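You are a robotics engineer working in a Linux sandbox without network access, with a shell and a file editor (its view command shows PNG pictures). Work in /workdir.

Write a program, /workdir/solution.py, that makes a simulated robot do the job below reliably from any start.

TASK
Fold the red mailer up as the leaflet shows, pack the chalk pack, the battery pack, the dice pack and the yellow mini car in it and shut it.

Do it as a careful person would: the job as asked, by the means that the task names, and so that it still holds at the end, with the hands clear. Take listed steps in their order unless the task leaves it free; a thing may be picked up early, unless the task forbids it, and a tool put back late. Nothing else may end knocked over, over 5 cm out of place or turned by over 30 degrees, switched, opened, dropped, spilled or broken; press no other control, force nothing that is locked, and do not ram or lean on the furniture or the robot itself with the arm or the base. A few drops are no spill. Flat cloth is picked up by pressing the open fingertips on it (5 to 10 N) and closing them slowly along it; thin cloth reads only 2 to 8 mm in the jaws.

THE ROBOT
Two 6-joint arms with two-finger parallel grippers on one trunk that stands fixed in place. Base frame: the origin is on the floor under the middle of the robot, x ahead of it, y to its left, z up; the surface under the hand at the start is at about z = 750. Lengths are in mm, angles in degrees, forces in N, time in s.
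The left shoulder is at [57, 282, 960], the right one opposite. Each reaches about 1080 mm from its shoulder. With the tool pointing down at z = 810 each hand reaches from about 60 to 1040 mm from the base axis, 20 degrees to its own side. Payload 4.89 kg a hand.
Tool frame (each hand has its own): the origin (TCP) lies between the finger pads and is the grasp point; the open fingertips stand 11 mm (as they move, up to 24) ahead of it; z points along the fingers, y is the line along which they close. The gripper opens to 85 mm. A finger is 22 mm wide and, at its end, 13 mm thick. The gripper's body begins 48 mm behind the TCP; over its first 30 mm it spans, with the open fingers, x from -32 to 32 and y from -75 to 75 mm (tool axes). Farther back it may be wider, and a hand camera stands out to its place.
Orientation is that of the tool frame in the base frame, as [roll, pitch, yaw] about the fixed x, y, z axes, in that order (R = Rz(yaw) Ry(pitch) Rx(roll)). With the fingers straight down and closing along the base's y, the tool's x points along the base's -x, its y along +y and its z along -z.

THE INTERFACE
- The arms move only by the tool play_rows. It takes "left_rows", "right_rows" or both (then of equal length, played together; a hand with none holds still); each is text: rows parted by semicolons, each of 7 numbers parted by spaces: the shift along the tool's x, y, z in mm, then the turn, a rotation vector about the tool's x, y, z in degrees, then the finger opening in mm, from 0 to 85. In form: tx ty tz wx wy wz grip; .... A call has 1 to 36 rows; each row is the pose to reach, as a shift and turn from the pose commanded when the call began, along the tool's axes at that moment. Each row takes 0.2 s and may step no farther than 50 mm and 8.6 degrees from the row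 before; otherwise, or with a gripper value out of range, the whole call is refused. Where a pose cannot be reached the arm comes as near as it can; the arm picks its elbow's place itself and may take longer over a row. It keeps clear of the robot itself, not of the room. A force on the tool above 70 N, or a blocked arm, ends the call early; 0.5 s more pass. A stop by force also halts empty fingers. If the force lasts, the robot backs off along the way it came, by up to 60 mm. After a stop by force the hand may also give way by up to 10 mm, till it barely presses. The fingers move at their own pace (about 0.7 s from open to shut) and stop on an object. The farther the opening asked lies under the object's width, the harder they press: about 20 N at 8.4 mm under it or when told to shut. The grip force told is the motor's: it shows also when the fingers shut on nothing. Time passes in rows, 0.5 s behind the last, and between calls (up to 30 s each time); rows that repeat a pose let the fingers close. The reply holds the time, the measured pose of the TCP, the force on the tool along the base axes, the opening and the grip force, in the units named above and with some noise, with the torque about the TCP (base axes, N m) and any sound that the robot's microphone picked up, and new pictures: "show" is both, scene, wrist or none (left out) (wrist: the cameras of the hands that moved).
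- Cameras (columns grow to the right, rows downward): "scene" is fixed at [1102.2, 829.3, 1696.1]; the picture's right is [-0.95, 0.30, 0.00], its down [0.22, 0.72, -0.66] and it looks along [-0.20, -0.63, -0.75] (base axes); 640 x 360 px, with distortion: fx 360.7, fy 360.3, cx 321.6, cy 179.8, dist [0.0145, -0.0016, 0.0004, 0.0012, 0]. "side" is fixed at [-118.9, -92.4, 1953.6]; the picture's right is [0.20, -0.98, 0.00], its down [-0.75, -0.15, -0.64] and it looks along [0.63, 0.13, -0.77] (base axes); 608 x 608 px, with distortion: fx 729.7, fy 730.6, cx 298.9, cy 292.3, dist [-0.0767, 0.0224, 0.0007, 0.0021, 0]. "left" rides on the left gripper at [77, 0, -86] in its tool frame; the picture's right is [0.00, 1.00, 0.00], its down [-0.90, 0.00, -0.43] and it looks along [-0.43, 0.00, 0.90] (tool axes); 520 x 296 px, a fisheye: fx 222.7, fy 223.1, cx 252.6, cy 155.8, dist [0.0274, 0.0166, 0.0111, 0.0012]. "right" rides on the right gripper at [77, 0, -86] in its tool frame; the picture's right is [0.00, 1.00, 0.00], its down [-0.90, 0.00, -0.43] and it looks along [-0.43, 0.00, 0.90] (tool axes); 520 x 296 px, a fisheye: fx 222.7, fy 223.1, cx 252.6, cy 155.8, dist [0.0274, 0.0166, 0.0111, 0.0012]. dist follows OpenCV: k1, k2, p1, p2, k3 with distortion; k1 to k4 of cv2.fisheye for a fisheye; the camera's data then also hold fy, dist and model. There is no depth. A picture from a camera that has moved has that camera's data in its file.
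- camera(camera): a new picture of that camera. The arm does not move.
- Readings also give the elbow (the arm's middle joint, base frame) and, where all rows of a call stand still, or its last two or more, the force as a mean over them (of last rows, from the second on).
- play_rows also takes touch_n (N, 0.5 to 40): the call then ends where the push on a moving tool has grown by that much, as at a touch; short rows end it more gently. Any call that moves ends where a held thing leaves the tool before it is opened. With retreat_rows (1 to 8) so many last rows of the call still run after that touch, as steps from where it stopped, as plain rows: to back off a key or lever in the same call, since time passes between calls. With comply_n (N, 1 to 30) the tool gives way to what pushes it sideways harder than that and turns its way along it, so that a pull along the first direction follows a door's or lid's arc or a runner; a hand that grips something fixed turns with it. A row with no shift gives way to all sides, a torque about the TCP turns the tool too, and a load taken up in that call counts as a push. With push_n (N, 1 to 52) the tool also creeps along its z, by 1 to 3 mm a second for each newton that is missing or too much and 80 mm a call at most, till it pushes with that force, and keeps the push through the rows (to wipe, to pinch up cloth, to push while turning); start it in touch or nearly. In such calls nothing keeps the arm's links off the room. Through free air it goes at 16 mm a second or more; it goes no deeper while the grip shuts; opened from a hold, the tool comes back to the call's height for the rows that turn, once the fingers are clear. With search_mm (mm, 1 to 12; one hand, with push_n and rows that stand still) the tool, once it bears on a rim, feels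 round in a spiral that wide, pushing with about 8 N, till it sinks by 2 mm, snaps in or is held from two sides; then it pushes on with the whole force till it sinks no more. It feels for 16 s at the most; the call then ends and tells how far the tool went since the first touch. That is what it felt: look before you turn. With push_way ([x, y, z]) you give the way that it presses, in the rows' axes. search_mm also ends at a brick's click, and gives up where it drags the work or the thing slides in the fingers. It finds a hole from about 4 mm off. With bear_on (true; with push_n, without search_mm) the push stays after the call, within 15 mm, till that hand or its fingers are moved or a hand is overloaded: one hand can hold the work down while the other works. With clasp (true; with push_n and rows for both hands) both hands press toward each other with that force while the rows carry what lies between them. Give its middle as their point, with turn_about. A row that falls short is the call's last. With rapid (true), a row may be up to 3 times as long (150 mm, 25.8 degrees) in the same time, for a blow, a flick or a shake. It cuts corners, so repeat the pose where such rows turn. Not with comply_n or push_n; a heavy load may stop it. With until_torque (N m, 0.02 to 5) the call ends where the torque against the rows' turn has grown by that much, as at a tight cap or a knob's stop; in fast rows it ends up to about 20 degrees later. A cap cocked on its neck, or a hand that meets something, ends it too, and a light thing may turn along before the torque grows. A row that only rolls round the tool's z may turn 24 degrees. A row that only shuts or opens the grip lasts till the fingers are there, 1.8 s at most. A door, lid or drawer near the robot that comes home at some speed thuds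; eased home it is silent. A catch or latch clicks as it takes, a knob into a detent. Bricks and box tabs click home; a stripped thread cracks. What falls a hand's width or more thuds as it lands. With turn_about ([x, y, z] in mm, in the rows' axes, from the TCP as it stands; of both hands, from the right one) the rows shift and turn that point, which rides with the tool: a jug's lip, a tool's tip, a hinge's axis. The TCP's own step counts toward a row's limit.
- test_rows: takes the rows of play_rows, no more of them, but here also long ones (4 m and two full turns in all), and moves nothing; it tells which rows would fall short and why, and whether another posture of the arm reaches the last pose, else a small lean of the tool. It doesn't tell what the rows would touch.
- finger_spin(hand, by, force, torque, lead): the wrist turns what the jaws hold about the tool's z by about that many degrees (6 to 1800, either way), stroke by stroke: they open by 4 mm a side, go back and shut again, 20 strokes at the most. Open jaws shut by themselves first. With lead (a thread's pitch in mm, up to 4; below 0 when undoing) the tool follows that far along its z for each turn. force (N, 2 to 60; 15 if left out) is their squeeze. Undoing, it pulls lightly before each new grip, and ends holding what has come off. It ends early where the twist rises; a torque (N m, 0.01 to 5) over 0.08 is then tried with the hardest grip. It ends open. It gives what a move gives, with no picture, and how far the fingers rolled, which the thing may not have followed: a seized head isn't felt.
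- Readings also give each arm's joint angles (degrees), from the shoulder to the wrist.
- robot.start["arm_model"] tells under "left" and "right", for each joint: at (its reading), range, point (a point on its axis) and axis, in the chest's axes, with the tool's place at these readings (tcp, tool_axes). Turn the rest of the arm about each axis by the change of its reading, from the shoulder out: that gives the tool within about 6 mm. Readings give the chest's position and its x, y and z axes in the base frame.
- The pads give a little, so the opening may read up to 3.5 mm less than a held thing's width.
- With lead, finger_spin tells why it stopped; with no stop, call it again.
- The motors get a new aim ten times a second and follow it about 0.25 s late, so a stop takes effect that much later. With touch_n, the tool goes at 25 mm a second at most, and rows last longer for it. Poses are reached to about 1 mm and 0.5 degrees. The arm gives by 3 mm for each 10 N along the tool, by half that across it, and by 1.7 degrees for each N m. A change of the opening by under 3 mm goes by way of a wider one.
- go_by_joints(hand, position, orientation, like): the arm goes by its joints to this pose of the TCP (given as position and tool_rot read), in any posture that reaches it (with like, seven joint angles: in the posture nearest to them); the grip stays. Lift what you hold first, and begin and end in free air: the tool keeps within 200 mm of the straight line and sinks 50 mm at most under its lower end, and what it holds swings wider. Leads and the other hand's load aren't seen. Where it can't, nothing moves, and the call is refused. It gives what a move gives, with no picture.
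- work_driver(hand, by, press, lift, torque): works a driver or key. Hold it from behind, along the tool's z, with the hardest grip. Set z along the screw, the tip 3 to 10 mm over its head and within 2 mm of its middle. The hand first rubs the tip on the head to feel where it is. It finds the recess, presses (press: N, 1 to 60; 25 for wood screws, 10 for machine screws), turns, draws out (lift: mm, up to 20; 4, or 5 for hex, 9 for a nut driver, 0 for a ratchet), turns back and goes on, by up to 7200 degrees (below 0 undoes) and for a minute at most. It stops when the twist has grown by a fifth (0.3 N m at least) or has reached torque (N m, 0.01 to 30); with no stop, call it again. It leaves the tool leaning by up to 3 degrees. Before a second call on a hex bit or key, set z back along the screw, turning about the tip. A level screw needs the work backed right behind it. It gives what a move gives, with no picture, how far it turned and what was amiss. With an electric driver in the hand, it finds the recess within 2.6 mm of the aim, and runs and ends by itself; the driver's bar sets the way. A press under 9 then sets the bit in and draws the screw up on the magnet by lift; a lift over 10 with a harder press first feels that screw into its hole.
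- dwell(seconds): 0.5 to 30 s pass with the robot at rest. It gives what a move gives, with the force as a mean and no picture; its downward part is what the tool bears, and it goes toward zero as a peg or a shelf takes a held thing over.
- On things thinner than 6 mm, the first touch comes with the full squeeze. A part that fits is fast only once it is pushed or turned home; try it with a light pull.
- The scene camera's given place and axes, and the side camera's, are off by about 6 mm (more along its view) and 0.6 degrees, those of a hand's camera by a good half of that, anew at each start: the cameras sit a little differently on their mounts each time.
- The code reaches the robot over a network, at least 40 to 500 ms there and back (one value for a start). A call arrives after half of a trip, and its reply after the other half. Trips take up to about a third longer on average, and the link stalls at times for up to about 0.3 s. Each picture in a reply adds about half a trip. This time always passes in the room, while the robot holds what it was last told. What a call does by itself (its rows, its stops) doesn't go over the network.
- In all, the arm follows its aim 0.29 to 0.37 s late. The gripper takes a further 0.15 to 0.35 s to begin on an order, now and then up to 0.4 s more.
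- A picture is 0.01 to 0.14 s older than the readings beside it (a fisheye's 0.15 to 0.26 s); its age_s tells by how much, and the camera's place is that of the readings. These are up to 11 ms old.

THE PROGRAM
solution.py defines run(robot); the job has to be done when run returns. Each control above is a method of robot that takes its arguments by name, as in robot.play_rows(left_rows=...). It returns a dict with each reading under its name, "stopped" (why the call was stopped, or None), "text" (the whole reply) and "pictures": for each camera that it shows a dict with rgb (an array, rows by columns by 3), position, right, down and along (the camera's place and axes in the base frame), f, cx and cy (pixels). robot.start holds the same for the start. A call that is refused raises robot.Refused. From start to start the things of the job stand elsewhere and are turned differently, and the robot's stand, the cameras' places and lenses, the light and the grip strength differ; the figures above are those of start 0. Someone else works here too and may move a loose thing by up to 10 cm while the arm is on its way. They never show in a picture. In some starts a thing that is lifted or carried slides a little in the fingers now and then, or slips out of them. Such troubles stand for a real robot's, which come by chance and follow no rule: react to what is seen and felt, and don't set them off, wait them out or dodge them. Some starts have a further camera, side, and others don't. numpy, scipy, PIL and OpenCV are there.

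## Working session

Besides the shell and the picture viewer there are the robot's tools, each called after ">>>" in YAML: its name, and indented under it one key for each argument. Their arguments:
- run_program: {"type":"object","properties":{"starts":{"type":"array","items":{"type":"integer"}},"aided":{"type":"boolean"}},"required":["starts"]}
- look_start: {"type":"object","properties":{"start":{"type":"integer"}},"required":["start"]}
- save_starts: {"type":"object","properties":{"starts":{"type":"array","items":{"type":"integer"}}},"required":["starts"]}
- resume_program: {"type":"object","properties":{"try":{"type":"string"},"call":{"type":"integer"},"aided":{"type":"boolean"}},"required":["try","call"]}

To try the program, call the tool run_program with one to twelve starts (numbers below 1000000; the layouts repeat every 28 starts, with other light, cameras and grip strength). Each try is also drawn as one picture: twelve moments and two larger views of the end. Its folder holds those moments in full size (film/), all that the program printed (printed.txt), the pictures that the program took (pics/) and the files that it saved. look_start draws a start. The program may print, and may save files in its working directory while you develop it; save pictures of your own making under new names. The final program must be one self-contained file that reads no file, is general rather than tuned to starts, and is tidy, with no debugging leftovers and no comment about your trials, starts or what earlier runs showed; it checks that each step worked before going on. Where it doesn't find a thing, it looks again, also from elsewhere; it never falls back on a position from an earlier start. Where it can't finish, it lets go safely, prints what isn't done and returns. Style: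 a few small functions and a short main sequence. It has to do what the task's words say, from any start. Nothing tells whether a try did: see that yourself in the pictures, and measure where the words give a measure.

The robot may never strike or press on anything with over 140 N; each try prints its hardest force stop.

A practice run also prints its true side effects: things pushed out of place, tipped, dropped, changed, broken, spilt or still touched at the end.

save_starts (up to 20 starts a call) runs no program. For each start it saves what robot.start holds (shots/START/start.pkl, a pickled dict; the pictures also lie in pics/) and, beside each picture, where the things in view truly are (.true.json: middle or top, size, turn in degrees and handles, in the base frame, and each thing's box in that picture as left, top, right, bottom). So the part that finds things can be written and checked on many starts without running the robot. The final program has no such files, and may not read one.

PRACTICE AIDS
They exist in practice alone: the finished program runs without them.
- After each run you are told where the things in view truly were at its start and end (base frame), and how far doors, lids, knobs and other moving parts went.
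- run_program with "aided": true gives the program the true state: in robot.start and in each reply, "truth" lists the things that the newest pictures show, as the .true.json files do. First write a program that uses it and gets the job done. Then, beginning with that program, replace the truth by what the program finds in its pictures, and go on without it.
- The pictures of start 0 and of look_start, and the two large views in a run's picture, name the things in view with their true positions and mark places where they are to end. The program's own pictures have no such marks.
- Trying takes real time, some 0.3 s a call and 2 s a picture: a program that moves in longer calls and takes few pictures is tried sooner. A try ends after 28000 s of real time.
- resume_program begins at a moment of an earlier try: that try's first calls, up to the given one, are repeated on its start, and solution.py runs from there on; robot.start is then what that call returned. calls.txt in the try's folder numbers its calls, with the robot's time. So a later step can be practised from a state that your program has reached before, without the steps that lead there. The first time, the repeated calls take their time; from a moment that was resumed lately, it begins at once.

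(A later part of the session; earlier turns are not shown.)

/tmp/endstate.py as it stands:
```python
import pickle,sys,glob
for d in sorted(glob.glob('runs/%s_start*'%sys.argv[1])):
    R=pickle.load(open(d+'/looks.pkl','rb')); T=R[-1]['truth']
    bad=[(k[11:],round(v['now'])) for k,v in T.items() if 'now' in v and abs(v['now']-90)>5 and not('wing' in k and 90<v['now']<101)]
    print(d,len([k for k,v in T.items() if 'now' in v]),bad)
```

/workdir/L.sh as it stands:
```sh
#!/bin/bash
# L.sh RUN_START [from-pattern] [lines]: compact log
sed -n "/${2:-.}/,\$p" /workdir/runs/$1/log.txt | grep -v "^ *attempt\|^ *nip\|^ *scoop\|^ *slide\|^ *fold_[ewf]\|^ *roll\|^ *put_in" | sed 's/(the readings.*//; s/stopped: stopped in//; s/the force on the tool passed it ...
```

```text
truly, parts that move: red mailer left back ear turns from 90 (shut) to 0 (open) degrees: 0 at the start, -69.5 to 151.7 on the way, 89.5 at the end; red mailer left lid wing turns from 90 (shut) to 0 (open) degrees: 0 at the start, -0.1 to 161.9 on the way, 96.9 at the end; red mailer left outer wall turns from 90 (shut) to 0 (open) degrees: -0 at the start, -0.1 to 90.5 on the way, 89.5 at the end; red mailer left wall top turns from 90 (shut) to 0 (open) degrees: 0 at the start, -0.1 to 98.1 on the way, 91.4 at the end; red mailer left inner wall turns from 90 (shut) to 0 (open) degrees: 0 at the start, -0.1 to 109 on the way, 88 at the end; red mailer back wall turns from 90 (shut) to 0 (open) degrees: -0 at the start, -0 to 158.2 on the way, 91.3 at the end; red mailer lid turns from 90 (shut) to 0 (open) degrees: -0 at the start, -36.9 to 91.1 on the way, 91.1 at the end; red mailer left front ear turns from 90 (shut) to 0 (open) degrees: -0 at the start, -67.9 to 153.4 on the way, 89.5 at the end
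fold the right ears: forced retry
fold the left ears: forced retry
pack the yellow mini car: the yellow mini car has slipped out
The mailer is folded, packed and shut.

start 91: the program ran to its end; ended at 1601 s after 956 calls; force stops 1, the hardest at 70 N; side effects: none; picture: runs/062_start91/film.png
truly, at the start (base frame, mm): red mailer middle [758.0, 291.0, 751.0], turned -118.0 degrees; chalk pack middle [596.0, -158.0, 767.0], turned -9.0 degrees; red mailer inside top [762.0, 289.0, 753.0], turned -118.0 degrees; battery pack middle [603.0, -88.0, 767.0], turned -3.0 degrees; dice pack middle [611.0, -19.0, 768.0], turned 3.0 degrees; yellow mini car middle [588.0, -228.0, 769.0], turned -12.0 degrees; goods board middle [600.0, -123.0, 754.0], turned -6.0 degrees; red mailer right front ear middle [625.0, 219.0, 751.0], turned to -0.0 degrees (shut 90.0, open 0.0); red mailer front wall middle [682.0, 330.0, 751.0], turned to 0.0 degrees (shut 90.0, open 0.0); red mailer right outer wall middle [696.0, 173.0, 751.0], turned to -0.0 degrees (shut 90.0, open 0.0); red mailer right wall top middle [681.0, 144.0, 751.0], turned to 0.0 degrees (shut 90.0, open 0.0); red mailer right inner wall middle [666.0, 115.0, 751.0], turned to 0.0 degrees (shut 90.0, open 0.0); red mailer left front ear middle [741.0, 441.0, 751.0], turned to -0.0 degrees (shut 90.0, open 0.0); red mailer right back ear middle [775.0, 141.0, 751.0], turned to 0.0 degrees (shut 90.0, open 0.0); red mailer back wall middle [834.0, 251.0, 751.0], turned to -0.0 degrees (shut 90.0, open 0.0); red mailer left outer wall middle [820.0, 408.0, 751.0], turned to -0.0 degrees (shut 90.0, open 0.0)
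truly, at the end (base frame, mm): red mailer middle [759.0, 207.0, 751.0], turned -82.0 degrees; chalk pack middle [753.0, 272.0, 761.0], turned 9.0 degrees; red mailer inside top [763.0, 208.0, 753.0], turned -82.0 degrees; battery pack middle [758.0, 238.0, 761.0], turned 8.0 degrees; dice pack middle [762.0, 213.0, 762.0], turned 8.0 degrees; yellow mini car middle [768.0, 168.0, 763.0], turned -172.0 degrees; red mailer right wall top middle [774.0, 108.0, 810.0], turned to 93.2 degrees (shut 90.0, open 0.0); red mailer left wall top middle [745.0, 306.0, 811.0], turned to 86.1 degrees (shut 90.0, open 0.0); red mailer right front ear middle [742.0, 103.0, 780.0], turned to 89.5 degrees (shut 90.0, open 0.0); red mailer left front ear middle [713.0, 302.0, 780.0], turned to 89.5 degrees (shut 90.0, open 0.0); red mailer lid middle [760.0, 207.0, 808.0], turned to 91.2 degrees (shut 90.0, open 0.0); red mailer right lid wing middle [772.0, 119.0, 787.0], turned to 97.8 degrees (shut 90.0, open 0.0); red mailer left lid wing middle [747.0, 297.0, 787.0], turned to 92.8 degrees (shut 90.0, open 0.0); red mailer right outer wall middle [774.0, 105.0, 781.0], turned to 89.5 degrees (shut 90.0, open 0.0); red mailer right inner wall middle [773.0, 112.0, 781.0], turned to 86.1 degrees (shut 90.0, open 0.0); red mailer left inner wall middle [746.0, 302.0, 782.0], turned to 93.2 degrees (shut 90.0, open 0.0)
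truly, parts that move: red mailer right front ear turns from 90 (shut) to 0 (open) degrees: -0 at the start, -68 to 155.6 on the way, 89.5 at the end; red mailer front wall turns from 90 (shut) to 0 (open) degrees: 0 at the start, 0 to 157.7 on the way, 89 at the end; red mailer right outer wall turns from 90 (shut) to 0 (open) degrees: -0 at the start, -0.1 to 90.5 on the way, 89.5 at the end; red mailer right wall top turns from 90 (shut) to 0 (open) degrees: 0 at the start, -0.1 to 98.3 on the way, 93.2 at the end; red mailer right inner wall turns from 90 (shut) to 0 (open) degrees: 0 at the start, 0 to 108.9 on the way, 86.1 at the end; red mailer left front ear turns from 90 (shut) to 0 (open) degrees: -0 at the start, -68 to 151 on the way, 89.5 at the end; red mailer right back ear turns from 90 (shut) to 0 (open) degrees: 0 at the start, -73.1 to 150.7 on the way, 89.5 at the end; red mailer back wall turns from 90 (shut) to 0 (open) degrees: -0 at the start, -0 to 159.3 on the way, 91.3 at the end
raise the front wall: the left arm was stopped: stopped in row 3 (right hand): the force on the tool passed its limit at 70 N (the readings are from after the stop); the commanded pose is now the measured one
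fold the right ears: forced retry
fold the left ears: forced retry
pack the yellow mini car: the yellow mini car has slipped out
The mailer is folded, packed and shut.

start 92: the program ran to its end; ended at 1501 s after 737 calls; force stops 0; side effects: none; picture: runs/062_start92/film.png
truly, at the start (base frame, mm): red mailer middle [667.0, 158.0, 751.0], turned -141.0 degrees; chalk pack middle [483.0, -198.0, 767.0], turned 48.0 degrees; red mailer inside top [669.0, 155.0, 753.0], turned -141.0 degrees; battery pack middle [429.0, -154.0, 767.0], turned 55.0 degrees; dice pack middle [374.0, -111.0, 768.0], turned 61.0 degrees; yellow mini car middle [538.0, -241.0, 769.0], turned 46.0 degrees; red mailer left front ear middle [710.0, 303.0, 751.0], turned to -0.0 degrees (shut 90.0, open 0.0); red mailer front wall middle [613.0, 225.0, 751.0], turned to 0.0 degrees (shut 90.0, open 0.0); red mailer left outer wall middle [770.0, 242.0, 751.0], turned to -0.0 degrees (shut 90.0, open 0.0); red mailer left wall top middle [795.0, 263.0, 751.0], turned to 0.0 degrees (shut 90.0, open 0.0); red mailer left inner wall middle [820.0, 284.0, 751.0], turned to 0.0 degrees (shut 90.0, open 0.0); red mailer left back ear middle [817.0, 172.0, 751.0], turned to 0.0 degrees (shut 90.0, open 0.0); red mailer back wall middle [721.0, 91.0, 751.0], turned to -0.0 degrees (shut 90.0, open 0.0); red mailer right front ear middle [517.0, 145.0, 751.0], turned to -0.0 degrees (shut 90.0, open 0.0); red mailer right lid wing middle [687.0, -46.0, 751.0], turned to 0.0 degrees (shut 90.0, open 0.0); red mailer right outer wall middle [564.0, 74.0, 751.0], turned to -0.0 degrees (shut 90.0, open 0.0)
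truly, at the end (base frame, mm): red mailer middle [597.0, 31.0, 751.0], turned -103.0 degrees; chalk pack middle [612.0, 88.0, 761.0], turned -12.0 degrees; red mailer inside top [601.0, 30.0, 753.0], turned -103.0 degrees; battery pack middle [608.0, 56.0, 761.0], turned -12.0 degrees; dice pack middle [599.0, 32.0, 762.0], turned -13.0 degrees; yellow mini car middle [592.0, -10.0, 763.0], turned -13.0 degrees; red mailer right wall top middle [574.0, -66.0, 810.0], turned to 91.7 degrees (shut 90.0, open 0.0); red mailer left wall top middle [620.0, 129.0, 810.0], turned to 93.8 degrees (shut 90.0, open 0.0); red mailer right front ear middle [543.0, -59.0, 780.0], turned to 89.5 degrees (shut 90.0, open 0.0); red mailer right lid wing middle [577.0, -55.0, 787.0], turned to 99.2 degrees (shut 90.0, open 0.0); red mailer right outer wall middle [573.0, -69.0, 781.0], turned to 89.5 degrees (shut 90.0, open 0.0); red mailer right inner wall middle [575.0, -62.0, 781.0], turned to 87.6 degrees (shut 90.0, open 0.0); red mailer left front ear middle [589.0, 136.0, 780.0], turned to 89.5 degrees (shut 90.0, open 0.0); red mailer lid middle [597.0, 31.0, 808.0], turned to 91.2 degrees (shut 90.0, open 0.0); red mailer left lid wing middle [618.0, 118.0, 787.0], turned to 97.9 degrees (shut 90.0, open 0.0); red mailer right back ear middle [604.0, -73.0, 779.0], turned to 89.5 degrees (shut 90.0, open 0.0)
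truly, parts that move: red mailer left front ear turns from 90 (shut) to 0 (open) degrees: -0 at the start, -68.6 to 147.4 on the way, 89.5 at the end; red mailer front wall turns from 90 (shut) to 0 (open) degrees: 0 at the start, 0 to 157.9 on the way, 89.1 at the end; red mailer left outer wall turns from 90 (shut) to 0 (open) degrees: -0 at the start, -0 to 90.5 on the way, 89.6 at the end; red mailer left wall top turns from 90 (shut) to 0 (open) degrees: 0 at the start, -0.1 to 94.9 on the way, 93.8 at the end; red mailer left inner wall turns from 90 (shut) to 0 (open) degrees: 0 at the start, -0.1 to 109.5 on the way, 85.5 at the end; red mailer left back ear turns from 90 (shut) to 0 (open) degrees: 0 at the start, -58.8 to 150.5 on the way, 89.5 at the end; red mailer back wall turns from 90 (shut) to 0 (open) degrees: -0 at the start, -0 to 154.9 on the way, 91.2 at the end; red mailer right front ear turns from 90 (shut) to 0 (open) degrees: -0 at the start, -68.6 to 154 on the way, 89.5 at the end
The mailer is folded, packed and shut.

start 102: the program ran to its end; ended at 1585 s after 763 calls; force stops 0; side effects: none; picture: runs/062_start102/film.png
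truly, at the start (base frame, mm): red mailer middle [703.0, 134.0, 751.0], turned -102.0 degrees; chalk pack middle [485.0, -102.0, 767.0], turned 97.0 degrees; red mailer inside top [707.0, 133.0, 753.0], turned -102.0 degrees; battery pack middle [416.0, -114.0, 767.0], turned 103.0 degrees; dice pack middle [347.0, -126.0, 768.0], turned 109.0 degrees; yellow mini car middle [554.0, -90.0, 769.0], turned 94.0 degrees; red mailer left front ear middle [646.0, 274.0, 751.0], turned to -0.0 degrees (shut 90.0, open 0.0); red mailer front wall middle [619.0, 152.0, 751.0], turned to 0.0 degrees (shut 90.0, open 0.0); red mailer left outer wall middle [731.0, 264.0, 751.0], turned to -0.0 degrees (shut 90.0, open 0.0); red mailer left wall top middle [738.0, 296.0, 751.0], turned to 0.0 degrees (shut 90.0, open 0.0); red mailer left inner wall middle [745.0, 327.0, 751.0], turned to 0.0 degrees (shut 90.0, open 0.0); red mailer right front ear middle [594.0, 30.0, 751.0], turned to -0.0 degrees (shut 90.0, open 0.0); red mailer left back ear middle [812.0, 238.0, 751.0], turned to 0.0 degrees (shut 90.0, open 0.0); red mailer back wall middle [787.0, 116.0, 751.0], turned to -0.0 degrees (shut 90.0, open 0.0); red mailer right outer wall middle [675.0, 4.0, 751.0], turned to -0.0 degrees (shut 90.0, open 0.0); red mailer right inner wall middle [661.0, -60.0, 751.0], turned to 0.0 degrees (shut 90.0, open 0.0)
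truly, at the end (base frame, mm): red mailer middle [632.0, 151.0, 751.0], turned -75.0 degrees; chalk pack middle [619.0, 208.0, 761.0], turned -165.0 degrees; red mailer inside top [636.0, 152.0, 753.0], turned -75.0 degrees; battery pack middle [629.0, 178.0, 761.0], turned -165.0 degrees; dice pack middle [633.0, 152.0, 762.0], turned -165.0 degrees; yellow mini car middle [649.0, 114.0, 763.0], turned -165.0 degrees; red mailer left wall top middle [606.0, 248.0, 810.0], turned to 91.8 degrees (shut 90.0, open 0.0); red mailer right wall top middle [658.0, 55.0, 810.0], turned to 91.9 degrees (shut 90.0, open 0.0); red mailer left front ear middle [575.0, 240.0, 780.0], turned to 89.5 degrees (shut 90.0, open 0.0); red mailer right front ear middle [627.0, 46.0, 780.0], turned to 89.5 degrees (shut 90.0, open 0.0); red mailer left lid wing middle [609.0, 238.0, 787.0], turned to 97.4 degrees (shut 90.0, open 0.0); red mailer left outer wall middle [605.0, 251.0, 781.0], turned to 89.5 degrees (shut 90.0, open 0.0); red mailer right lid wing middle [656.0, 65.0, 787.0], turned to 95.3 degrees (shut 90.0, open 0.0); red mailer left inner wall middle [607.0, 244.0, 781.0], turned to 87.6 degrees (shut 90.0, open 0.0); red mailer lid middle [632.0, 151.0, 808.0], turned to 91.2 degrees (shut 90.0, open 0.0); red mailer right outer wall middle [659.0, 51.0, 781.0], turned to 89.5 degrees (shut 90.0, open 0.0)
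truly, parts that move: red mailer left front ear turns from 90 (shut) to 0 (open) degrees: -0 at the start, -67.7 to 153.7 on the way, 89.5 at the end; red mailer front wall turns from 90 (shut) to 0 (open) degrees: 0 at the start, 0 to 157.6 on the way, 89.1 at the end; red mailer left outer wall turns from 90 (shut) to 0 (open) degrees: -0 at the start, -0 to 90.4 on the way, 89.5 at the end; red mailer left wall top turns from 90 (shut) to 0 (open) degrees: 0 at the start, -0.1 to 98.2 on the way, 91.8 at the end; red mailer left inner wall turns from 90 (shut) to 0 (open) degrees: 0 at the start, 0 to 108.8 on the way, 87.6 at the end; red mailer right front ear turns from 90 (shut) to 0 (open) degrees: -0 at the start, -67.7 to 153.1 on the way, 89.5 at the end; red mailer left back ear turns from 90 (shut) to 0 (open) degrees: 0 at the start, -60.6 to 150.5 on the way, 89.4 at the end; red mailer back wall turns from 90 (shut) to 0 (open) degrees: -0 at the start, -0 to 155.4 on the way, 91.2 at the end
The mailer is folded, packed and shut.

start 109: the program ran to its end; ended at 1442 s after 746 calls; force stops 0; side effects: none; picture: runs/062_start109/film.png
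truly, at the start (base frame, mm): red mailer middle [799.0, 218.0, 751.0], turned -150.0 degrees; chalk pack middle [730.0, -209.0, 767.0], turned 177.0 degrees; red mailer inside top [801.0, 215.0, 753.0], turned -150.0 degrees; battery pack middle [731.0, -279.0, 767.0], turned -177.0 degrees; dice pack middle [731.0, -349.0, 768.0], turned -170.0 degrees; yellow mini car middle [730.0, -139.0, 769.0], turned 174.0 degrees; goods board middle [731.0, -244.0, 754.0], turned -180.0 degrees; red mailer right inner wall middle [627.0, 120.0, 751.0], turned to 0.0 degrees (shut 90.0, open 0.0); red mailer right wall top middle [655.0, 136.0, 751.0], turned to 0.0 degrees (shut 90.0, open 0.0); red mailer right front ear middle [649.0, 230.0, 751.0], turned to -0.0 degrees (shut 90.0, open 0.0); red mailer right outer wall middle [683.0, 153.0, 751.0], turned to -0.0 degrees (shut 90.0, open 0.0); red mailer right back ear middle [732.0, 83.0, 751.0], turned to 0.0 degrees (shut 90.0, open 0.0); red mailer front wall middle [756.0, 293.0, 751.0], turned to 0.0 degrees (shut 90.0, open 0.0); red mailer right lid wing middle [785.0, 13.0, 751.0], turned to 0.0 degrees (shut 90.0, open 0.0); red mailer back wall middle [842.0, 144.0, 751.0], turned to -0.0 degrees (shut 90.0, open 0.0)
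truly, at the end (base frame, mm): red mailer middle [589.0, 33.0, 751.0], turned -143.0 degrees; chalk pack middle [638.0, 65.0, 761.0], turned 127.0 degrees; red mailer inside top [591.0, 30.0, 753.0], turned -143.0 degrees; battery pack middle [613.0, 45.0, 761.0], turned 127.0 degrees; dice pack middle [592.0, 30.0, 762.0], turned 127.0 degrees; yellow mini car middle [561.0, 4.0, 763.0], turned 127.0 degrees; red mailer right wall top middle [509.0, -28.0, 811.0], turned to 88.9 degrees (shut 90.0, open 0.0); red mailer lid middle [589.0, 33.0, 808.0], turned to 91.2 degrees (shut 90.0, open 0.0); red mailer right back ear middle [528.0, -52.0, 779.0], turned to 89.5 degrees (shut 90.0, open 0.0); red mailer right lid wing middle [517.0, -22.0, 787.0], turned to 94.1 degrees (shut 90.0, open 0.0); red mailer front wall middle [555.0, 78.0, 781.0], turned to 89.0 degrees (shut 90.0, open 0.0); red mailer right outer wall middle [506.0, -30.0, 781.0], turned to 89.5 degrees (shut 90.0, open 0.0); red mailer tuck flap middle [556.0, 76.0, 780.0], turned to 88.4 degrees (shut 90.0, open 0.0); red mailer right inner wall middle [512.0, -25.0, 782.0], turned to 90.4 degrees (shut 90.0, open 0.0); red mailer right front ear middle [490.0, -2.0, 780.0], turned to 89.5 degrees (shut 90.0, open 0.0); red mailer left wall top middle [669.0, 93.0, 810.0], turned to 90.8 degrees (shut 90.0, open 0.0)
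truly, parts that move: red mailer right inner wall turns from 90 (shut) to 0 (open) degrees: 0 at the start, 0 to 109.6 on the way, 90.4 at the end; red mailer right wall top turns from 90 (shut) to 0 (open) degrees: 0 at the start, 0 to 98.5 on the way, 88.9 at the end; red mailer right front ear turns from 90 (shut) to 0 (open) degrees: -0 at the start, -68 to 152 on the way, 89.5 at the end; red mailer right outer wall turns from 90 (shut) to 0 (open) degrees: -0 at the start, -0.1 to 90.4 on the way, 89.5 at the end; red mailer right back ear turns from 90 (shut) to 0 (open) degrees: 0 at the start, -69.8 to 148.6 on the way, 89.5 at the end; red mailer front wall turns from 90 (shut) to 0 (open) degrees: 0 at the start, 0 to 157.6 on the way, 89 at the end; red mailer right lid wing turns from 90 (shut) to 0 (open) degrees: 0 at the start, 0 to 162 on the way, 94.1 at the end; red mailer back wall turns from 90 (shut) to 0 (open) degrees: -0 at the start, -0 to 158.3 on the way, 91.2 at the end
The mailer is folded, packed and shut.
```

```bash
cd /workdir; python /tmp/endstate.py 062 2>&1 | head -40; ./L.sh 062_start126 "" 260 170 | grep -v "move_mailer #\|search #\|snap\|veto" | head -150
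```

```text
runs/062_start102 16 []
runs/062_start109 16 []
runs/062_start114 16 []
runs/062_start126 16 [('left lid wing', 0), ('back wall', 85), ('right inner wall', 9), ('lid', -19), ('right outer wall', 8), ('right wall top', 13), ('right back ear', 70), ('right lid wing', 0), ('tuck flap', 0)]
runs/062_start86 16 []
runs/062_start87 16 []
runs/062_start91 16 []
runs/062_start92 16 []
runs/062_start93 16 []
runs/062_start95 16 []
runs/062_start96 16 []
runs/062_start98 16 []
MOVE c26 t63
 drag #8 c41 [334. 454. -83.] .97 ERR [0.5 0.3 0. ] TRUE 
 drag #9 c51 [337. 469. -83.] .97 ERR [-0.5 0.7 -0.6] TRUE 
  TROUBLE the mailer has moved
 survey #10 c59 [338. 469. -83.] .98 ERR [-0.4 0.6 -0.6] TRUE 
MOVE c59 t124
 drag #12 c74 [335. 473. -82.] .97 ERR [ 0.2 0. -0.2] TRUE 
 drag #13 c82 [349. 491. -83.] .98 ERR [-0.1 0.8 0.1] TRUE 
  TROUBLE the mailer has moved
 survey #14 c89 [349. 491. -83.] .98 ERR [-0. 0.6 0.1] TRUE 
MOVE c89 t174
 drag #16 c104 [339. 516. -82.] .97 ERR [-0.1 0.4 -0.4] TRUE 
 drag #17 c113 [334. 528. -82.] .97 ERR [ 0.5 0.4 -0.5] TRUE 
 drag #18 c122 [332. 536. -83.] .98 ERR [-0. 0.8 -0.5] TRUE 
  to [332.  535.8 -82.5]
 survey #19 c128 [332. 536. -83.] .97 ERR [-0.1 0.7 -0.5] TRUE 
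MOVE c128 t232
 drag #21 c143 [348. 535. -83.] .97 ERR [-0. 0.2 -0.1] TRUE 
 drag #22 c151 [356. 535. -83.] .98 ERR [ 0.6 0.4 -0.2] TRUE 
  to [355.6 535.4 -83.2]
 survey #23 c158 [356. 535. -83.] .97 ERR [ 0.6 0.3 -0.2] TRUE 
RAISE THE FRONT WALL way 96 left c158 t277
 survey #28 c213 [360. 536. -86.] .97 fw=46 ERR [0.2 0.7 0.3] TRUE fw=47
MOVE c213 t367
  TROUBLE there is no room for it
 survey #29 c219 [360. 535. -86.] .97 ERR [0.2 0.4 0.1] TRUE 
MOVE c219 t387
  TROUBLE there is no room for it
 survey #30 c225 [360. 535. -86.] .97 ERR [0.2 0.2 0. ] TRUE 
MOVE c225 t405
  TROUBLE the left hand fell short
 survey #32 c242 [461. 520. -77.] .98 ERR [-0.2 0. 0.2] TRUE 
MOVE c242 t455
 survey #34 c261 [458. 465. -47.] .97 ERR [-0.2 -0.1 0.2] TRUE 
  to [460.8 400.  -16.8]
 survey #36 c280 [461. 399. -17.] .98 ERR [-0.6 1.1 0.3] TRUE 
FOLD THE BACK WALL way 20 left c280 t558
 fold_back #40 c318 [462. 399. -16.] .73 bw=20 l=7 ERR [-1.2 0.6 -0.4] TRUE bw=19 l=8
 survey #41 c333 [462. 397. -16.] .95 bw=94 l=-18 rbe=-47 lbe=-47 ERR [-0.4 0.5 -0.3] TRUE bw=95 l=-19 rbe=-77 lbe=-44
FOLD THE FRONT WALL way 15 right c333 t674
  TROUBLE the right arm was  row 1 (left hand): the arm was blocked (hand on something outside); the commanded pose is now the measured one c345
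 survey #43 c352 [462. 397. -16.] .94 fw=45 ERR [-0.4 -0.3 -0.3] TRUE fw=45
FOLD THE FRONT WALL way 15 right c352 t708
  TROUBLE the right arm was  row 1 (left hand): the arm was blocked (hand on something outside); the commanded pose is now the measured one c365
 survey #45 c372 [462. 396. -16.] .95 fw=45 ERR [-0.4 -0.5 -0.3] TRUE fw=45
FOLD THE FRONT WALL way 15 right c372 t744
  TROUBLE the left hand fell short c383
 survey #47 c390 [462. 396. -16.] .95 fw=45 ERR [-0.3 -0.6 -0.3] TRUE fw=45
MOVE c390 t776
  to [341.7 456.4  93.7]
 survey #49 c411 [342. 455. 94.] .87 fw=43 ERR [-0.8 1.8 -0.4] TRUE fw=44 bw=85
FOLD THE FRONT WALL way 0 left c411 t857
 survey #52 c441 [342. 453. 94.] .86 fw=95 rfe=-40 lfe=-40 ERR [ 0.2 1.7 -0.3] TRUE fw=95 bw=85 rfe=-41 lfe=-41
MOVE c441 t954
  to [422.2 592.7 -76.3]
 survey #54 c461 [422. 594. -76.] .94 ERR [ 0.9 -1.9 -0.3] TRUE bw=83
FOLD THE RIGHT EARS way 3 right c461 t1032
 survey #58 c496 [424. 603. -73.] .91 rfe=88 rbe=76 fw=85 bw=86 ERR [ 0.7 0.1 -0.2] TRUE fw=87 bw=86 rfe=90 rbe=71
MOVE c496 t1105
  to [ 363.7  343.1 -113.2]
 survey #60 c517 [ 364. 343. -113.] .91 ERR [ 0.7 -0.2 -0.2] TRUE 
FOLD THE LEFT EARS way 0 left c517 t1174
 survey #64 c559 [ 364. 343. -113.] .89 lfe=85 lbe=87 fw=87 bw=87 ERR [ 0.8 0.4 -0.3] TRUE fw=88 bw=88 lfe=88 lbe=87
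ROLL THE LEFT SIDE WALL way 0 left c559 t1275
   heard: click, click
 survey #70 c622 [ 365. 344. -114.] .90 fw=86 low=88 lwt=94 liw=88 ERR [ 1.2 0.5 -0.7] TRUE fw=88 low=90 lwt=94 liw=85
ROLL THE RIGHT SIDE WALL way 1 right c622 t1394
  TROUBLE the side strip is still flat c661
 survey #75 c669 [ 366. 343. -114.] .92 fw=86 row=10 rwt=-70 riw=87 ERR [ 0.8 -1.1 -0.8] TRUE fw=88 row=5 rwt=8 riw=6
ROLL THE RIGHT SIDE WALL way 5 right c669 t1477
  TROUBLE the side strip is still flat c719
 survey #81 c725 [ 367. 344. -114.] .93 fw=86 row=11 rwt=-71 riw=86 ERR [ 0.5 -0.8 -0. ] TRUE fw=88 row=5 rwt=8 riw=6
ROLL THE RIGHT SIDE WALL way 1 right c725 t1570
  TROUBLE the side strip is still flat c765
 survey #86 c771 [ 367. 345. -114.] .94 fw=86 row=7 rwt=-61 riw=84 ERR [ 0.1 -1. -0.2] TRUE fw=88 row=5 rwt=8 riw=6
MOVE c771 t1649
  to [ 407.1  445.  -104.2]
 survey #88 c789 [ 407. 445. -104.] .90 fw=90 row=14 rwt=-71 riw=76 ERR [ 1.1 -0.6 -0.4] TRUE fw=91 row=5 rwt=8 riw=6
ROLL THE RIGHT SIDE WALL way 5 right c789 t1704
  TROUBLE the side strip is still flat c828
 survey #93 c834 [ 407. 447. -104.] .89 fw=89 row=5 rwt=-56 riw=87 ERR [ 1.2 -1.2 -0.4] TRUE fw=91 row=5 rwt=8 riw=7
ROLL THE RIGHT SIDE WALL way 5 right c834 t1784
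  TROUBLE the side strip is still flat c871
 survey #98 c879 [ 407. 448. -105.] .90 fw=90 row=11 rwt=-39 riw=49 ERR [ 0.2 -0.9 -0.5] TRUE fw=91 row=5 rwt=8 riw=6
ROLL THE RIGHT SIDE WALL way 1 right c879 t1861
  TROUBLE the side strip is still flat c928
 survey #104 c935 [ 408. 450. -105.] .91 fw=90 row=8 rwt=-32 riw=49 ERR [ 0.9 -0.3 -0.5] TRUE fw=91 row=5 rwt=9 riw=7
MOVE c935 t1953
  to [ 387.9  369.7 -104.5]
 survey #106 c952 [ 388. 369. -105.] .93 fw=90 row=8 rwt=-30 riw=47 ERR [ 0.3 0.2 -0.6] TRUE fw=91 row=5 rwt=9 riw=7
ROLL THE RIGHT SIDE WALL way 3 right c952 t2011
  TROUBLE the side strip is still flat c1016
 survey #113 c1022 [ 389. 369. -105.] .91 fw=90 row=6 rwt=-57 riw=86 ERR [ 0.7 -0.7 -0.8] TRUE fw=91 row=5 rwt=9 riw=7
ROLL THE RIGHT SIDE WALL way 3 right c1022 t2122
  TROUBLE the side strip is still flat c1060
 survey #118 c1066 [ 389. 370. -105.] .91 fw=90 row=8 rwt=-59 riw=86 ERR [ 0.9 -0.7 0.1] TRUE fw=91 row=5 rwt=10 riw=6
ROLL THE RIGHT SIDE WALL way 3 right c1066 t2201
  TROUBLE the side strip is still flat c1106
 survey #123 c1112 [ 390. 371. -105.] .91 fw=90 row=7 rwt=-54 riw=84 ERR [ 0.6 -0.6 0. ] TRUE fw=91 row=5 rwt=10 riw=7
MOVE c1112 t2282
  to [ 369.6  331.4 -115. ]
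 survey #125 c1132 [ 371. 332. -115.] .89 fw=89 row=6 rwt=-57 riw=81 ERR [-0.1 -1.5 -0.1] TRUE fw=91 row=5 rwt=10 riw=7
ROLL THE RIGHT SIDE WALL way 1 right c1132 t2347
  TROUBLE the edge slips off the finger c1197
 survey #131 c1203 [ 373. 333. -115.] .91 fw=89 row=12 rwt=-58 riw=80 ERR [ 0.6 -0.7 -0.4] TRUE fw=91 row=8 rwt=13 riw=9
ROLL THE RIGHT SIDE WALL way 5 right c1203 t2461
  TROUBLE the edge slips off the finger c1269
 survey #137 c1276 [ 373. 334. -116.] .92 fw=89 row=12 rwt=-57 riw=80 ERR [ 1. -0.7 -0.6] TRUE fw=91 row=8 rwt=13 riw=9
END cpu 454 mem 171
```

```bash
cd /workdir/src; wc -l *.py; cat 80_job.py
```

```text
   179 10_geometry.py
   101 20_mailer.py
   129 30_arms.py
   173 40_robot.py
   415 50_seeing.py
   257 60_plan.py
    92 65_looking.py
   361 70_steps.py
   301 80_job.py
    47 aid.py
    89 dev.py
    25 fake.py
  2169 total

# ---------------------------------------------------------------- the steps

class Step:
    """A step of the job: the ways to do it, the angles that it should leave and the least that will do.

    The spare is by how much the angles may fall short of that after several tries.
    """

    def __init__(self, title, ways, result=(), least=(), spare=0):
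        self.title, self.ways, self.result, self.least, self.spare = title, ways, dict(result), dict(least), spare
        self.errands = []

    def done(self, rig, tries):
        return all(rig.mailer.angles[name] >= angle - self.spare * (tries > 2) for name, angle in self.least.items())

    def attempt(self, rig, way):
        """Pin the mailer down with one hand and do the work with the other."""
        worker, holder = rig.hands[way.hand], rig.hands[OTHER[way.hand]]
        make_room(rig, holder.name, [rig.mailer.frame @ pose for pose in way.pin])
        holder.travel(way.pin[0])
        holder.look()
        try:
            holder.require(not holder.move(*way.pin[1:], touch_n=15), "something is in the way of the holding hand")
            holder.arrive(way.pin[-1])
            holder.bear_down(40)
            way.work(worker, rig.mailer)
        except Trouble:
            worker.back_out()
            raise
        finally:
            holder.ease_off()
            holder.arrive(*way.pin[-2::-1])


class Rolling(Step):
    """A step that is done once both tabs of a side wall have clicked home, which also fixes its angles."""

    def done(self, rig, tries):
        locked = (rig.heard.count("click") >= 2 or tries > 3) and super().done(rig, tries)
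        if locked:
            rig.mailer.angles.update(self.result)
        return locked


class Feeling(Step):
    """A step whose result is hard to see, so that it also has to have felt right."""

    felt = False

    def done(self, rig, tries):
        return self.felt and super().done(rig, tries)

    def attempt(self, rig, way):
        super().attempt(rig, way)
        self.felt = True


class Pressing(Feeling):
    """A step for one hand alone."""

    def attempt(self, rig, way):
        hand = rig.hands[way.hand]
        make_room(rig, hand.name, [rig.mailer.frame @ pose for pose in rehearse(way.work, rig.mailer)[0]])
        try:
            way.work(hand, rig.mailer)
        except Trouble:
            hand.back_out()
            raise
        self.felt = True


class Packing(Step):
    """A step that puts one good in the mailer."""

    def __init__(self, good, names, over_board):
        work = doing(put_in, good=good)
        super().__init__(f"pack the {good.name}", [Way(name, work, None) for name in names])
        self.good, self.seeker, self.errands = good, names[0], over_board

    def done(self, rig, tries):
        spot = search(rig, self.seeker, self.good)[self.good]
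        self.errands = [grasp(rig, self.seeker, spot, self.good.size[1]).shifted(Z * height) for height in (0, 50, 100)]
        x, y, _ = rig.mailer.frame.inverse().apply(spot.p)
        return abs(x) < WING_ROOT and abs(y) < HALF_DEPTH - 8

    def attempt(self, rig, way):
        """Take the good to the mailer or, if it lies too close to another, take it by its ends and move it aside."""
        hand, good, held = rig.hands[way.hand], self.good, None
        onward = [rig.mailer.frame @ pose for pose in rehearse(way.work, rig.mailer)[0]]
        try:
            spots = hover(rig, way.hand, good, onward)
            shift = shift_for_room(rig.room, spots, good)
            if shift is None:
                held = take(rig, way.hand, spots[good], good.size[1])
                hand.arrive(held.shifted(Z * 95), frame=WORLD)
                way.work(hand, rig.mailer)
            else:
                held = take(rig, way.hand, spots[good] @ Pose(0 * Z, turn(Z, 90)), good.size[0])
                put_back(rig, way.hand, held.shifted(shift))
                hand.back_out()
        except Trouble:
            if held and hand.aim.grip == 0 and hand.opening > 12:
                put_back(rig, way.hand, held)
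            hand.back_out()
            raise


def doing(work, **settings):
    return lambda hand, mailer: work(hand, mailer, **settings)


def ways(*groups, worth=PLENTY):
    """Every way to combine a hand, a piece of work and a pin for the other hand out of each group."""
    return [Way(name, work, held, worth) for works, pins in groups for work in works for held in pins for name in HANDS]


def side_pins(s):
    bearing = 90 + 90 * s
    return [pin(-55 * s, -10, bearing, 10), pin(-55 * s, -10, bearing, 3), pin(-55 * s, 0, bearing + 40 * s, 14, -s * X)]


def wall_steps():
    def ears(end, angle):
        return {f"{side} {end} ear": angle for side in SIDE.values()}

    def raising(x, camera, slant=0, nip_slant=0):
        return doing(raise_front, x=x, camera=camera * X, slants=(nip_slant, slant))

    front, back, over = [], [], []
    for s in BOTH:
        front += ways(([raising(40 * s, c, slant * s) for slant in (0, -25) for c in BOTH],
                       [pin(-40 * s, 10, 90 + s * aside, lean) for aside, lean in ((40, 30), (90, 25), (130, 30), (60, 12))]),
                      ([raising(-23 * s, s)], [pin(-78 * s, 8, 90 + s * aside, 42) for aside in (60, 90, 115)]))
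        front += ways(([raising(75 * s, -s, -slant * s, -nip_slant * s) for slant, nip_slant in ((25, 0), (40, 0), (40, 40))],
                       [pin(-20 * s, 12, 90 + s * aside, 42, camera) for aside, camera in ((60, None), (90, Y))]), worth=SCANT)
        back += ways(([doing(fold_back, s=s, camera=c * X) for c in BOTH], [pin(x * s, -30, -90, 42) for x in (30, -20, 58, -55)]))
        over += ways(([doing(fold_front, x=45 * s, camera=s * X)],
                      [pin(-50 * s, 20, 90 + aside * s, lean, -Y) for aside, lean in ((102, 20), (110, 12))]))
        over += ways(([doing(fold_front, x=75 * s, camera=-s * X)],
                      [pin(-70 * s, 18, 90 + aside * s, lean, -Y) for aside, lean in ((102, 30), (98, 42))]), worth=SCANT)
    return [Step("raise the front wall", front, {"front wall": 47}, {"front wall": 28}),
            Step("fold the back wall", back, {"back wall": 88, "lid": -18, **ears("back", -41)}, {"back wall": 85}, 8),
            Step("fold the front wall", over, {"front wall": 90, **ears("front", -33)}, {"front wall": 86}, 8)]


def side_steps():
    ears, sides, wings = [], [], []
    for s, side in SIDE.items():
        pair, wing = (f"{side} front ear", f"{side} back ear"), f"{side} lid wing"
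        ears.append(Feeling(f"fold the {side} ears", ways(([doing(fold_ears, s=s)], side_pins(s))),
                            dict.fromkeys((*pair, "front wall", "back wall"), 88), dict.fromkeys(pair, 65)))
        sides.append(Rolling(f"roll the {side} side wall", ways(([doing(roll_side, s=s)], side_pins(s))),
                             {"front wall": 88, f"{side} outer wall": 90, f"{side} wall top": 92, f"{side} inner wall": 88},
                             {f"{side} outer wall": 75}))
        wings.append(Step(f"fold the {side} lid wing", ways(([doing(fold_wing, s=s)], [lid_stop(s)])),
                          {wing: 94, "lid": -18}, {wing: 89}, 6))
    return ears + sides[::-1] + wings


def tuck_step():
    groups = [([doing(fold_tuck, x=45 * s, camera=s * X)], [pin(-x * s, -15, 90 + 90 * s, lean, -Y) for x, lean in ((36, 11), (43, 4))])
              for s in BOTH]
    return Step("crease the tuck flap", ways(*groups), {"tuck flap": 58, "lid": -28}, {"tuck flap": 42})


def packing_steps(room):
    """A step for each good, to be done by a hand that reaches the whole board."""
    def over_board(s):
        return [on_table(*room.board) @ tips(vec(0, y, 10), axes(-Z, s * X), 55) for y in (-120, 0, 120)]

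    def reach(name):
        return max(posture(name, over_board(s)).slack.min() for s in BOTH)

    names = sorted(HANDS, key=reach, reverse=True)
    return [Packing(good, names[:1 + (reach(names[1]) > PLENTY)], over_board(1) + over_board(-1)) for good in GOODS]


def lid_steps():
    shutting = [([doing(shut_lid, x=x * s, camera=-s * X) for x in (40, 0)], [wall_pin(s)]) for s in BOTH]
    pressing = [doing(press_lid, camera=camera) for camera in (X, -X, Y, -Y)]
    shut = {"back wall": 91, "lid": 91, "tuck flap": 88}
    return [Step("shut the lid", ways(*shutting), shut, {"lid": 74, "tuck flap": 74}),
            Pressing("press the lid home", ways((pressing, [None])), shut)]


# ---------------------------------------------------------------- moving the mailer

def front_wall_grips(mailer):
    """Poses before and on the front wall, from which the fingers can pinch it."""
    angle = mailer.angles["front wall"] if mailer.angles["front wall"] < 68 else 91
    along, grips = -Y * cos(angle) + Z * sin(angle), []
    for s, side in SIDE.items():
        far = 72 if mailer.angles[f"{side} front ear"] < 45 else 48
        for x, slant, camera in ((50, 0, 1), (50, 0, -1), (far, 32, -1), (-20, 32, -1), (far, 20, 1)):
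            R = axes(-along * cos(slant) - s * X * sin(slant), camera * s * X)
            grips.append(tips(vec(x * s, -HALF_DEPTH, CARD / 2) + along * 30, R))
    return [[grip.backed(85).opened(30), grip] for grip in grips]


def flat_grips():
    """Poses over and on the flat base, from which the open fingertips can drag it."""
    grips = [tips(vec(0, 50, CARD + 4), axes(-Z, heading(bearing)), 85) for bearing in (0, 90, 180, 270)]
    return [[grip.shifted(Z * 100), grip] for grip in grips]


def drag(rig, hand, before, grip, track):
    """Drag the flat blank along a track by pressing on it.  The fingers slip, so it goes a little at a time."""
    for goal in (*track[4:-1:4], track[-1], track[-1]):
        shift = (goal - rig.mailer.place) * (1, 1, 0)
        if norm(shift) > 4:
            hand.arrive(before, grip)
            hand.press(9)
            hand.move(hand.aim.shifted(1.35 * shift), step=5, frame=WORLD, push_n=9)
            rig.mailer.place = rig.mailer.place + shift
            hand.arrive(hand.here.shifted(before.p - grip.p))
            hand.look(tolerance=40)


def carry(rig, hand, before, grip, track):
    """Pinch the front wall and take the mailer along a track, just off the table or else over the board."""
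    lift = Z * (LIFT if rig.room.mailer_margin(rig.mailer, track).min() < 0 else 1.5)
    places = smoothed(np.vstack([rig.mailer.place, track[1:]]))
    hand.require(not hand.move(grip.opened(30), touch_n=10), "the fingers do not get round the front wall")
    hand.grip(0, hold=3)
    hand.require(1 < hand.opening < 8, "the fingers missed the front wall")
    try:
        hand.move(*(on_table(*place) @ grip.shifted(lift) for place in places), frame=WORLD, step=15, laden=True)
    finally:
        reached = hand.aim @ grip.inverse()
        rig.mailer.place = vec(*reached.p[:2], atan(reached.R[1, 0], reached.R[0, 0]))
    hand.move(grip, grip.opened(before.grip), step=8, hold=2)
    hand.arrive(before)


def move_mailer(rig, steps, shunned, failed, enough):
    """Move the mailer to where the coming steps fit: by its front wall or, while that is flat, by pressing on it.

    Grips that fail are noted by their numbers and given one more chance.
    """
    flat = rig.mailer.angles["front wall"] < 28
    grips = list(itertools.product(HANDS, flat_grips() if flat else front_wall_grips(rig.mailer)))
    sound = [grip for number, grip in enumerate(grips) if failed.count(number) < 2]
    for i, ((name, (before, grip)), track) in enumerate(route(rig, steps, sound, flat, shunned, enough)):
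        hand, frames = rig.hands[name], [on_table(*place) for place in track]
        if i:
            survey(rig)
        hand.require(norm(track[0, :2] - rig.mailer.place[:2]) < 25, "the mailer has gone astray")
        held = [frame @ grip.shifted(Z * lift) for lift in (0, LIFT) for frame in frames]
        make_room(rig, name, [frames[0] @ before, *held, frames[-1] @ before])
        hand.travel(before)
        hand.look()
        try:
            (drag if flat else carry)(rig, hand, before, grip, track)
        except Trouble:
            failed.append(grips.index((name, [before, grip])))
            hand.back_out()
            raise


# ---------------------------------------------------------------- the job

def carry_out(rig, steps):
    """Work at the first of the steps, in one way after another, till it is seen to be done."""
    step, patience, enough, rig.heard = steps[0], 3, 8, ""
    tried, places, failed_grips = [], [], []
    for _ in range(14):
        if step.done(rig, len(tried)):
            return
        fitting = sorted(ways_that_fit(rig, step, enough), key=tried.count)
        try:
            if fitting and len(tried) < patience:
                tried.append(fitting[0])
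                places.append(rig.mailer.place)
                step.attempt(rig, fitting[0])
            else:
                patience = len(tried) + 3
                move_mailer(rig, steps, places, failed_grips, enough)
        except NoRoom:
            enough = max(0, enough - 4)
        except (Trouble, rig.robot.Refused) as trouble:
            print(f"{step.title}: {trouble}")
        survey(rig, step.result if tried else ())
    if not step.done(rig, len(tried)):
        raise Trouble("it has failed too often")


def run(robot):
    rig, steps = Rig(robot), [*wall_steps(), *side_steps(), tuck_step()]
    try:
        get_bearings(rig)
        steps += [*packing_steps(rig.room), *lid_steps()]
        while steps:
            carry_out(rig, steps)
            steps.pop(0)
        print("The mailer is folded, packed and shut.")
    except (Trouble, robot.Refused) as trouble:
        print(f"Giving up, as {trouble}.  Not done: {'; '.join(step.title for step in steps)}.")
        for hand in rig.hands.values():
            with contextlib.suppress(Trouble, robot.Refused):
                hand.back_out()
```

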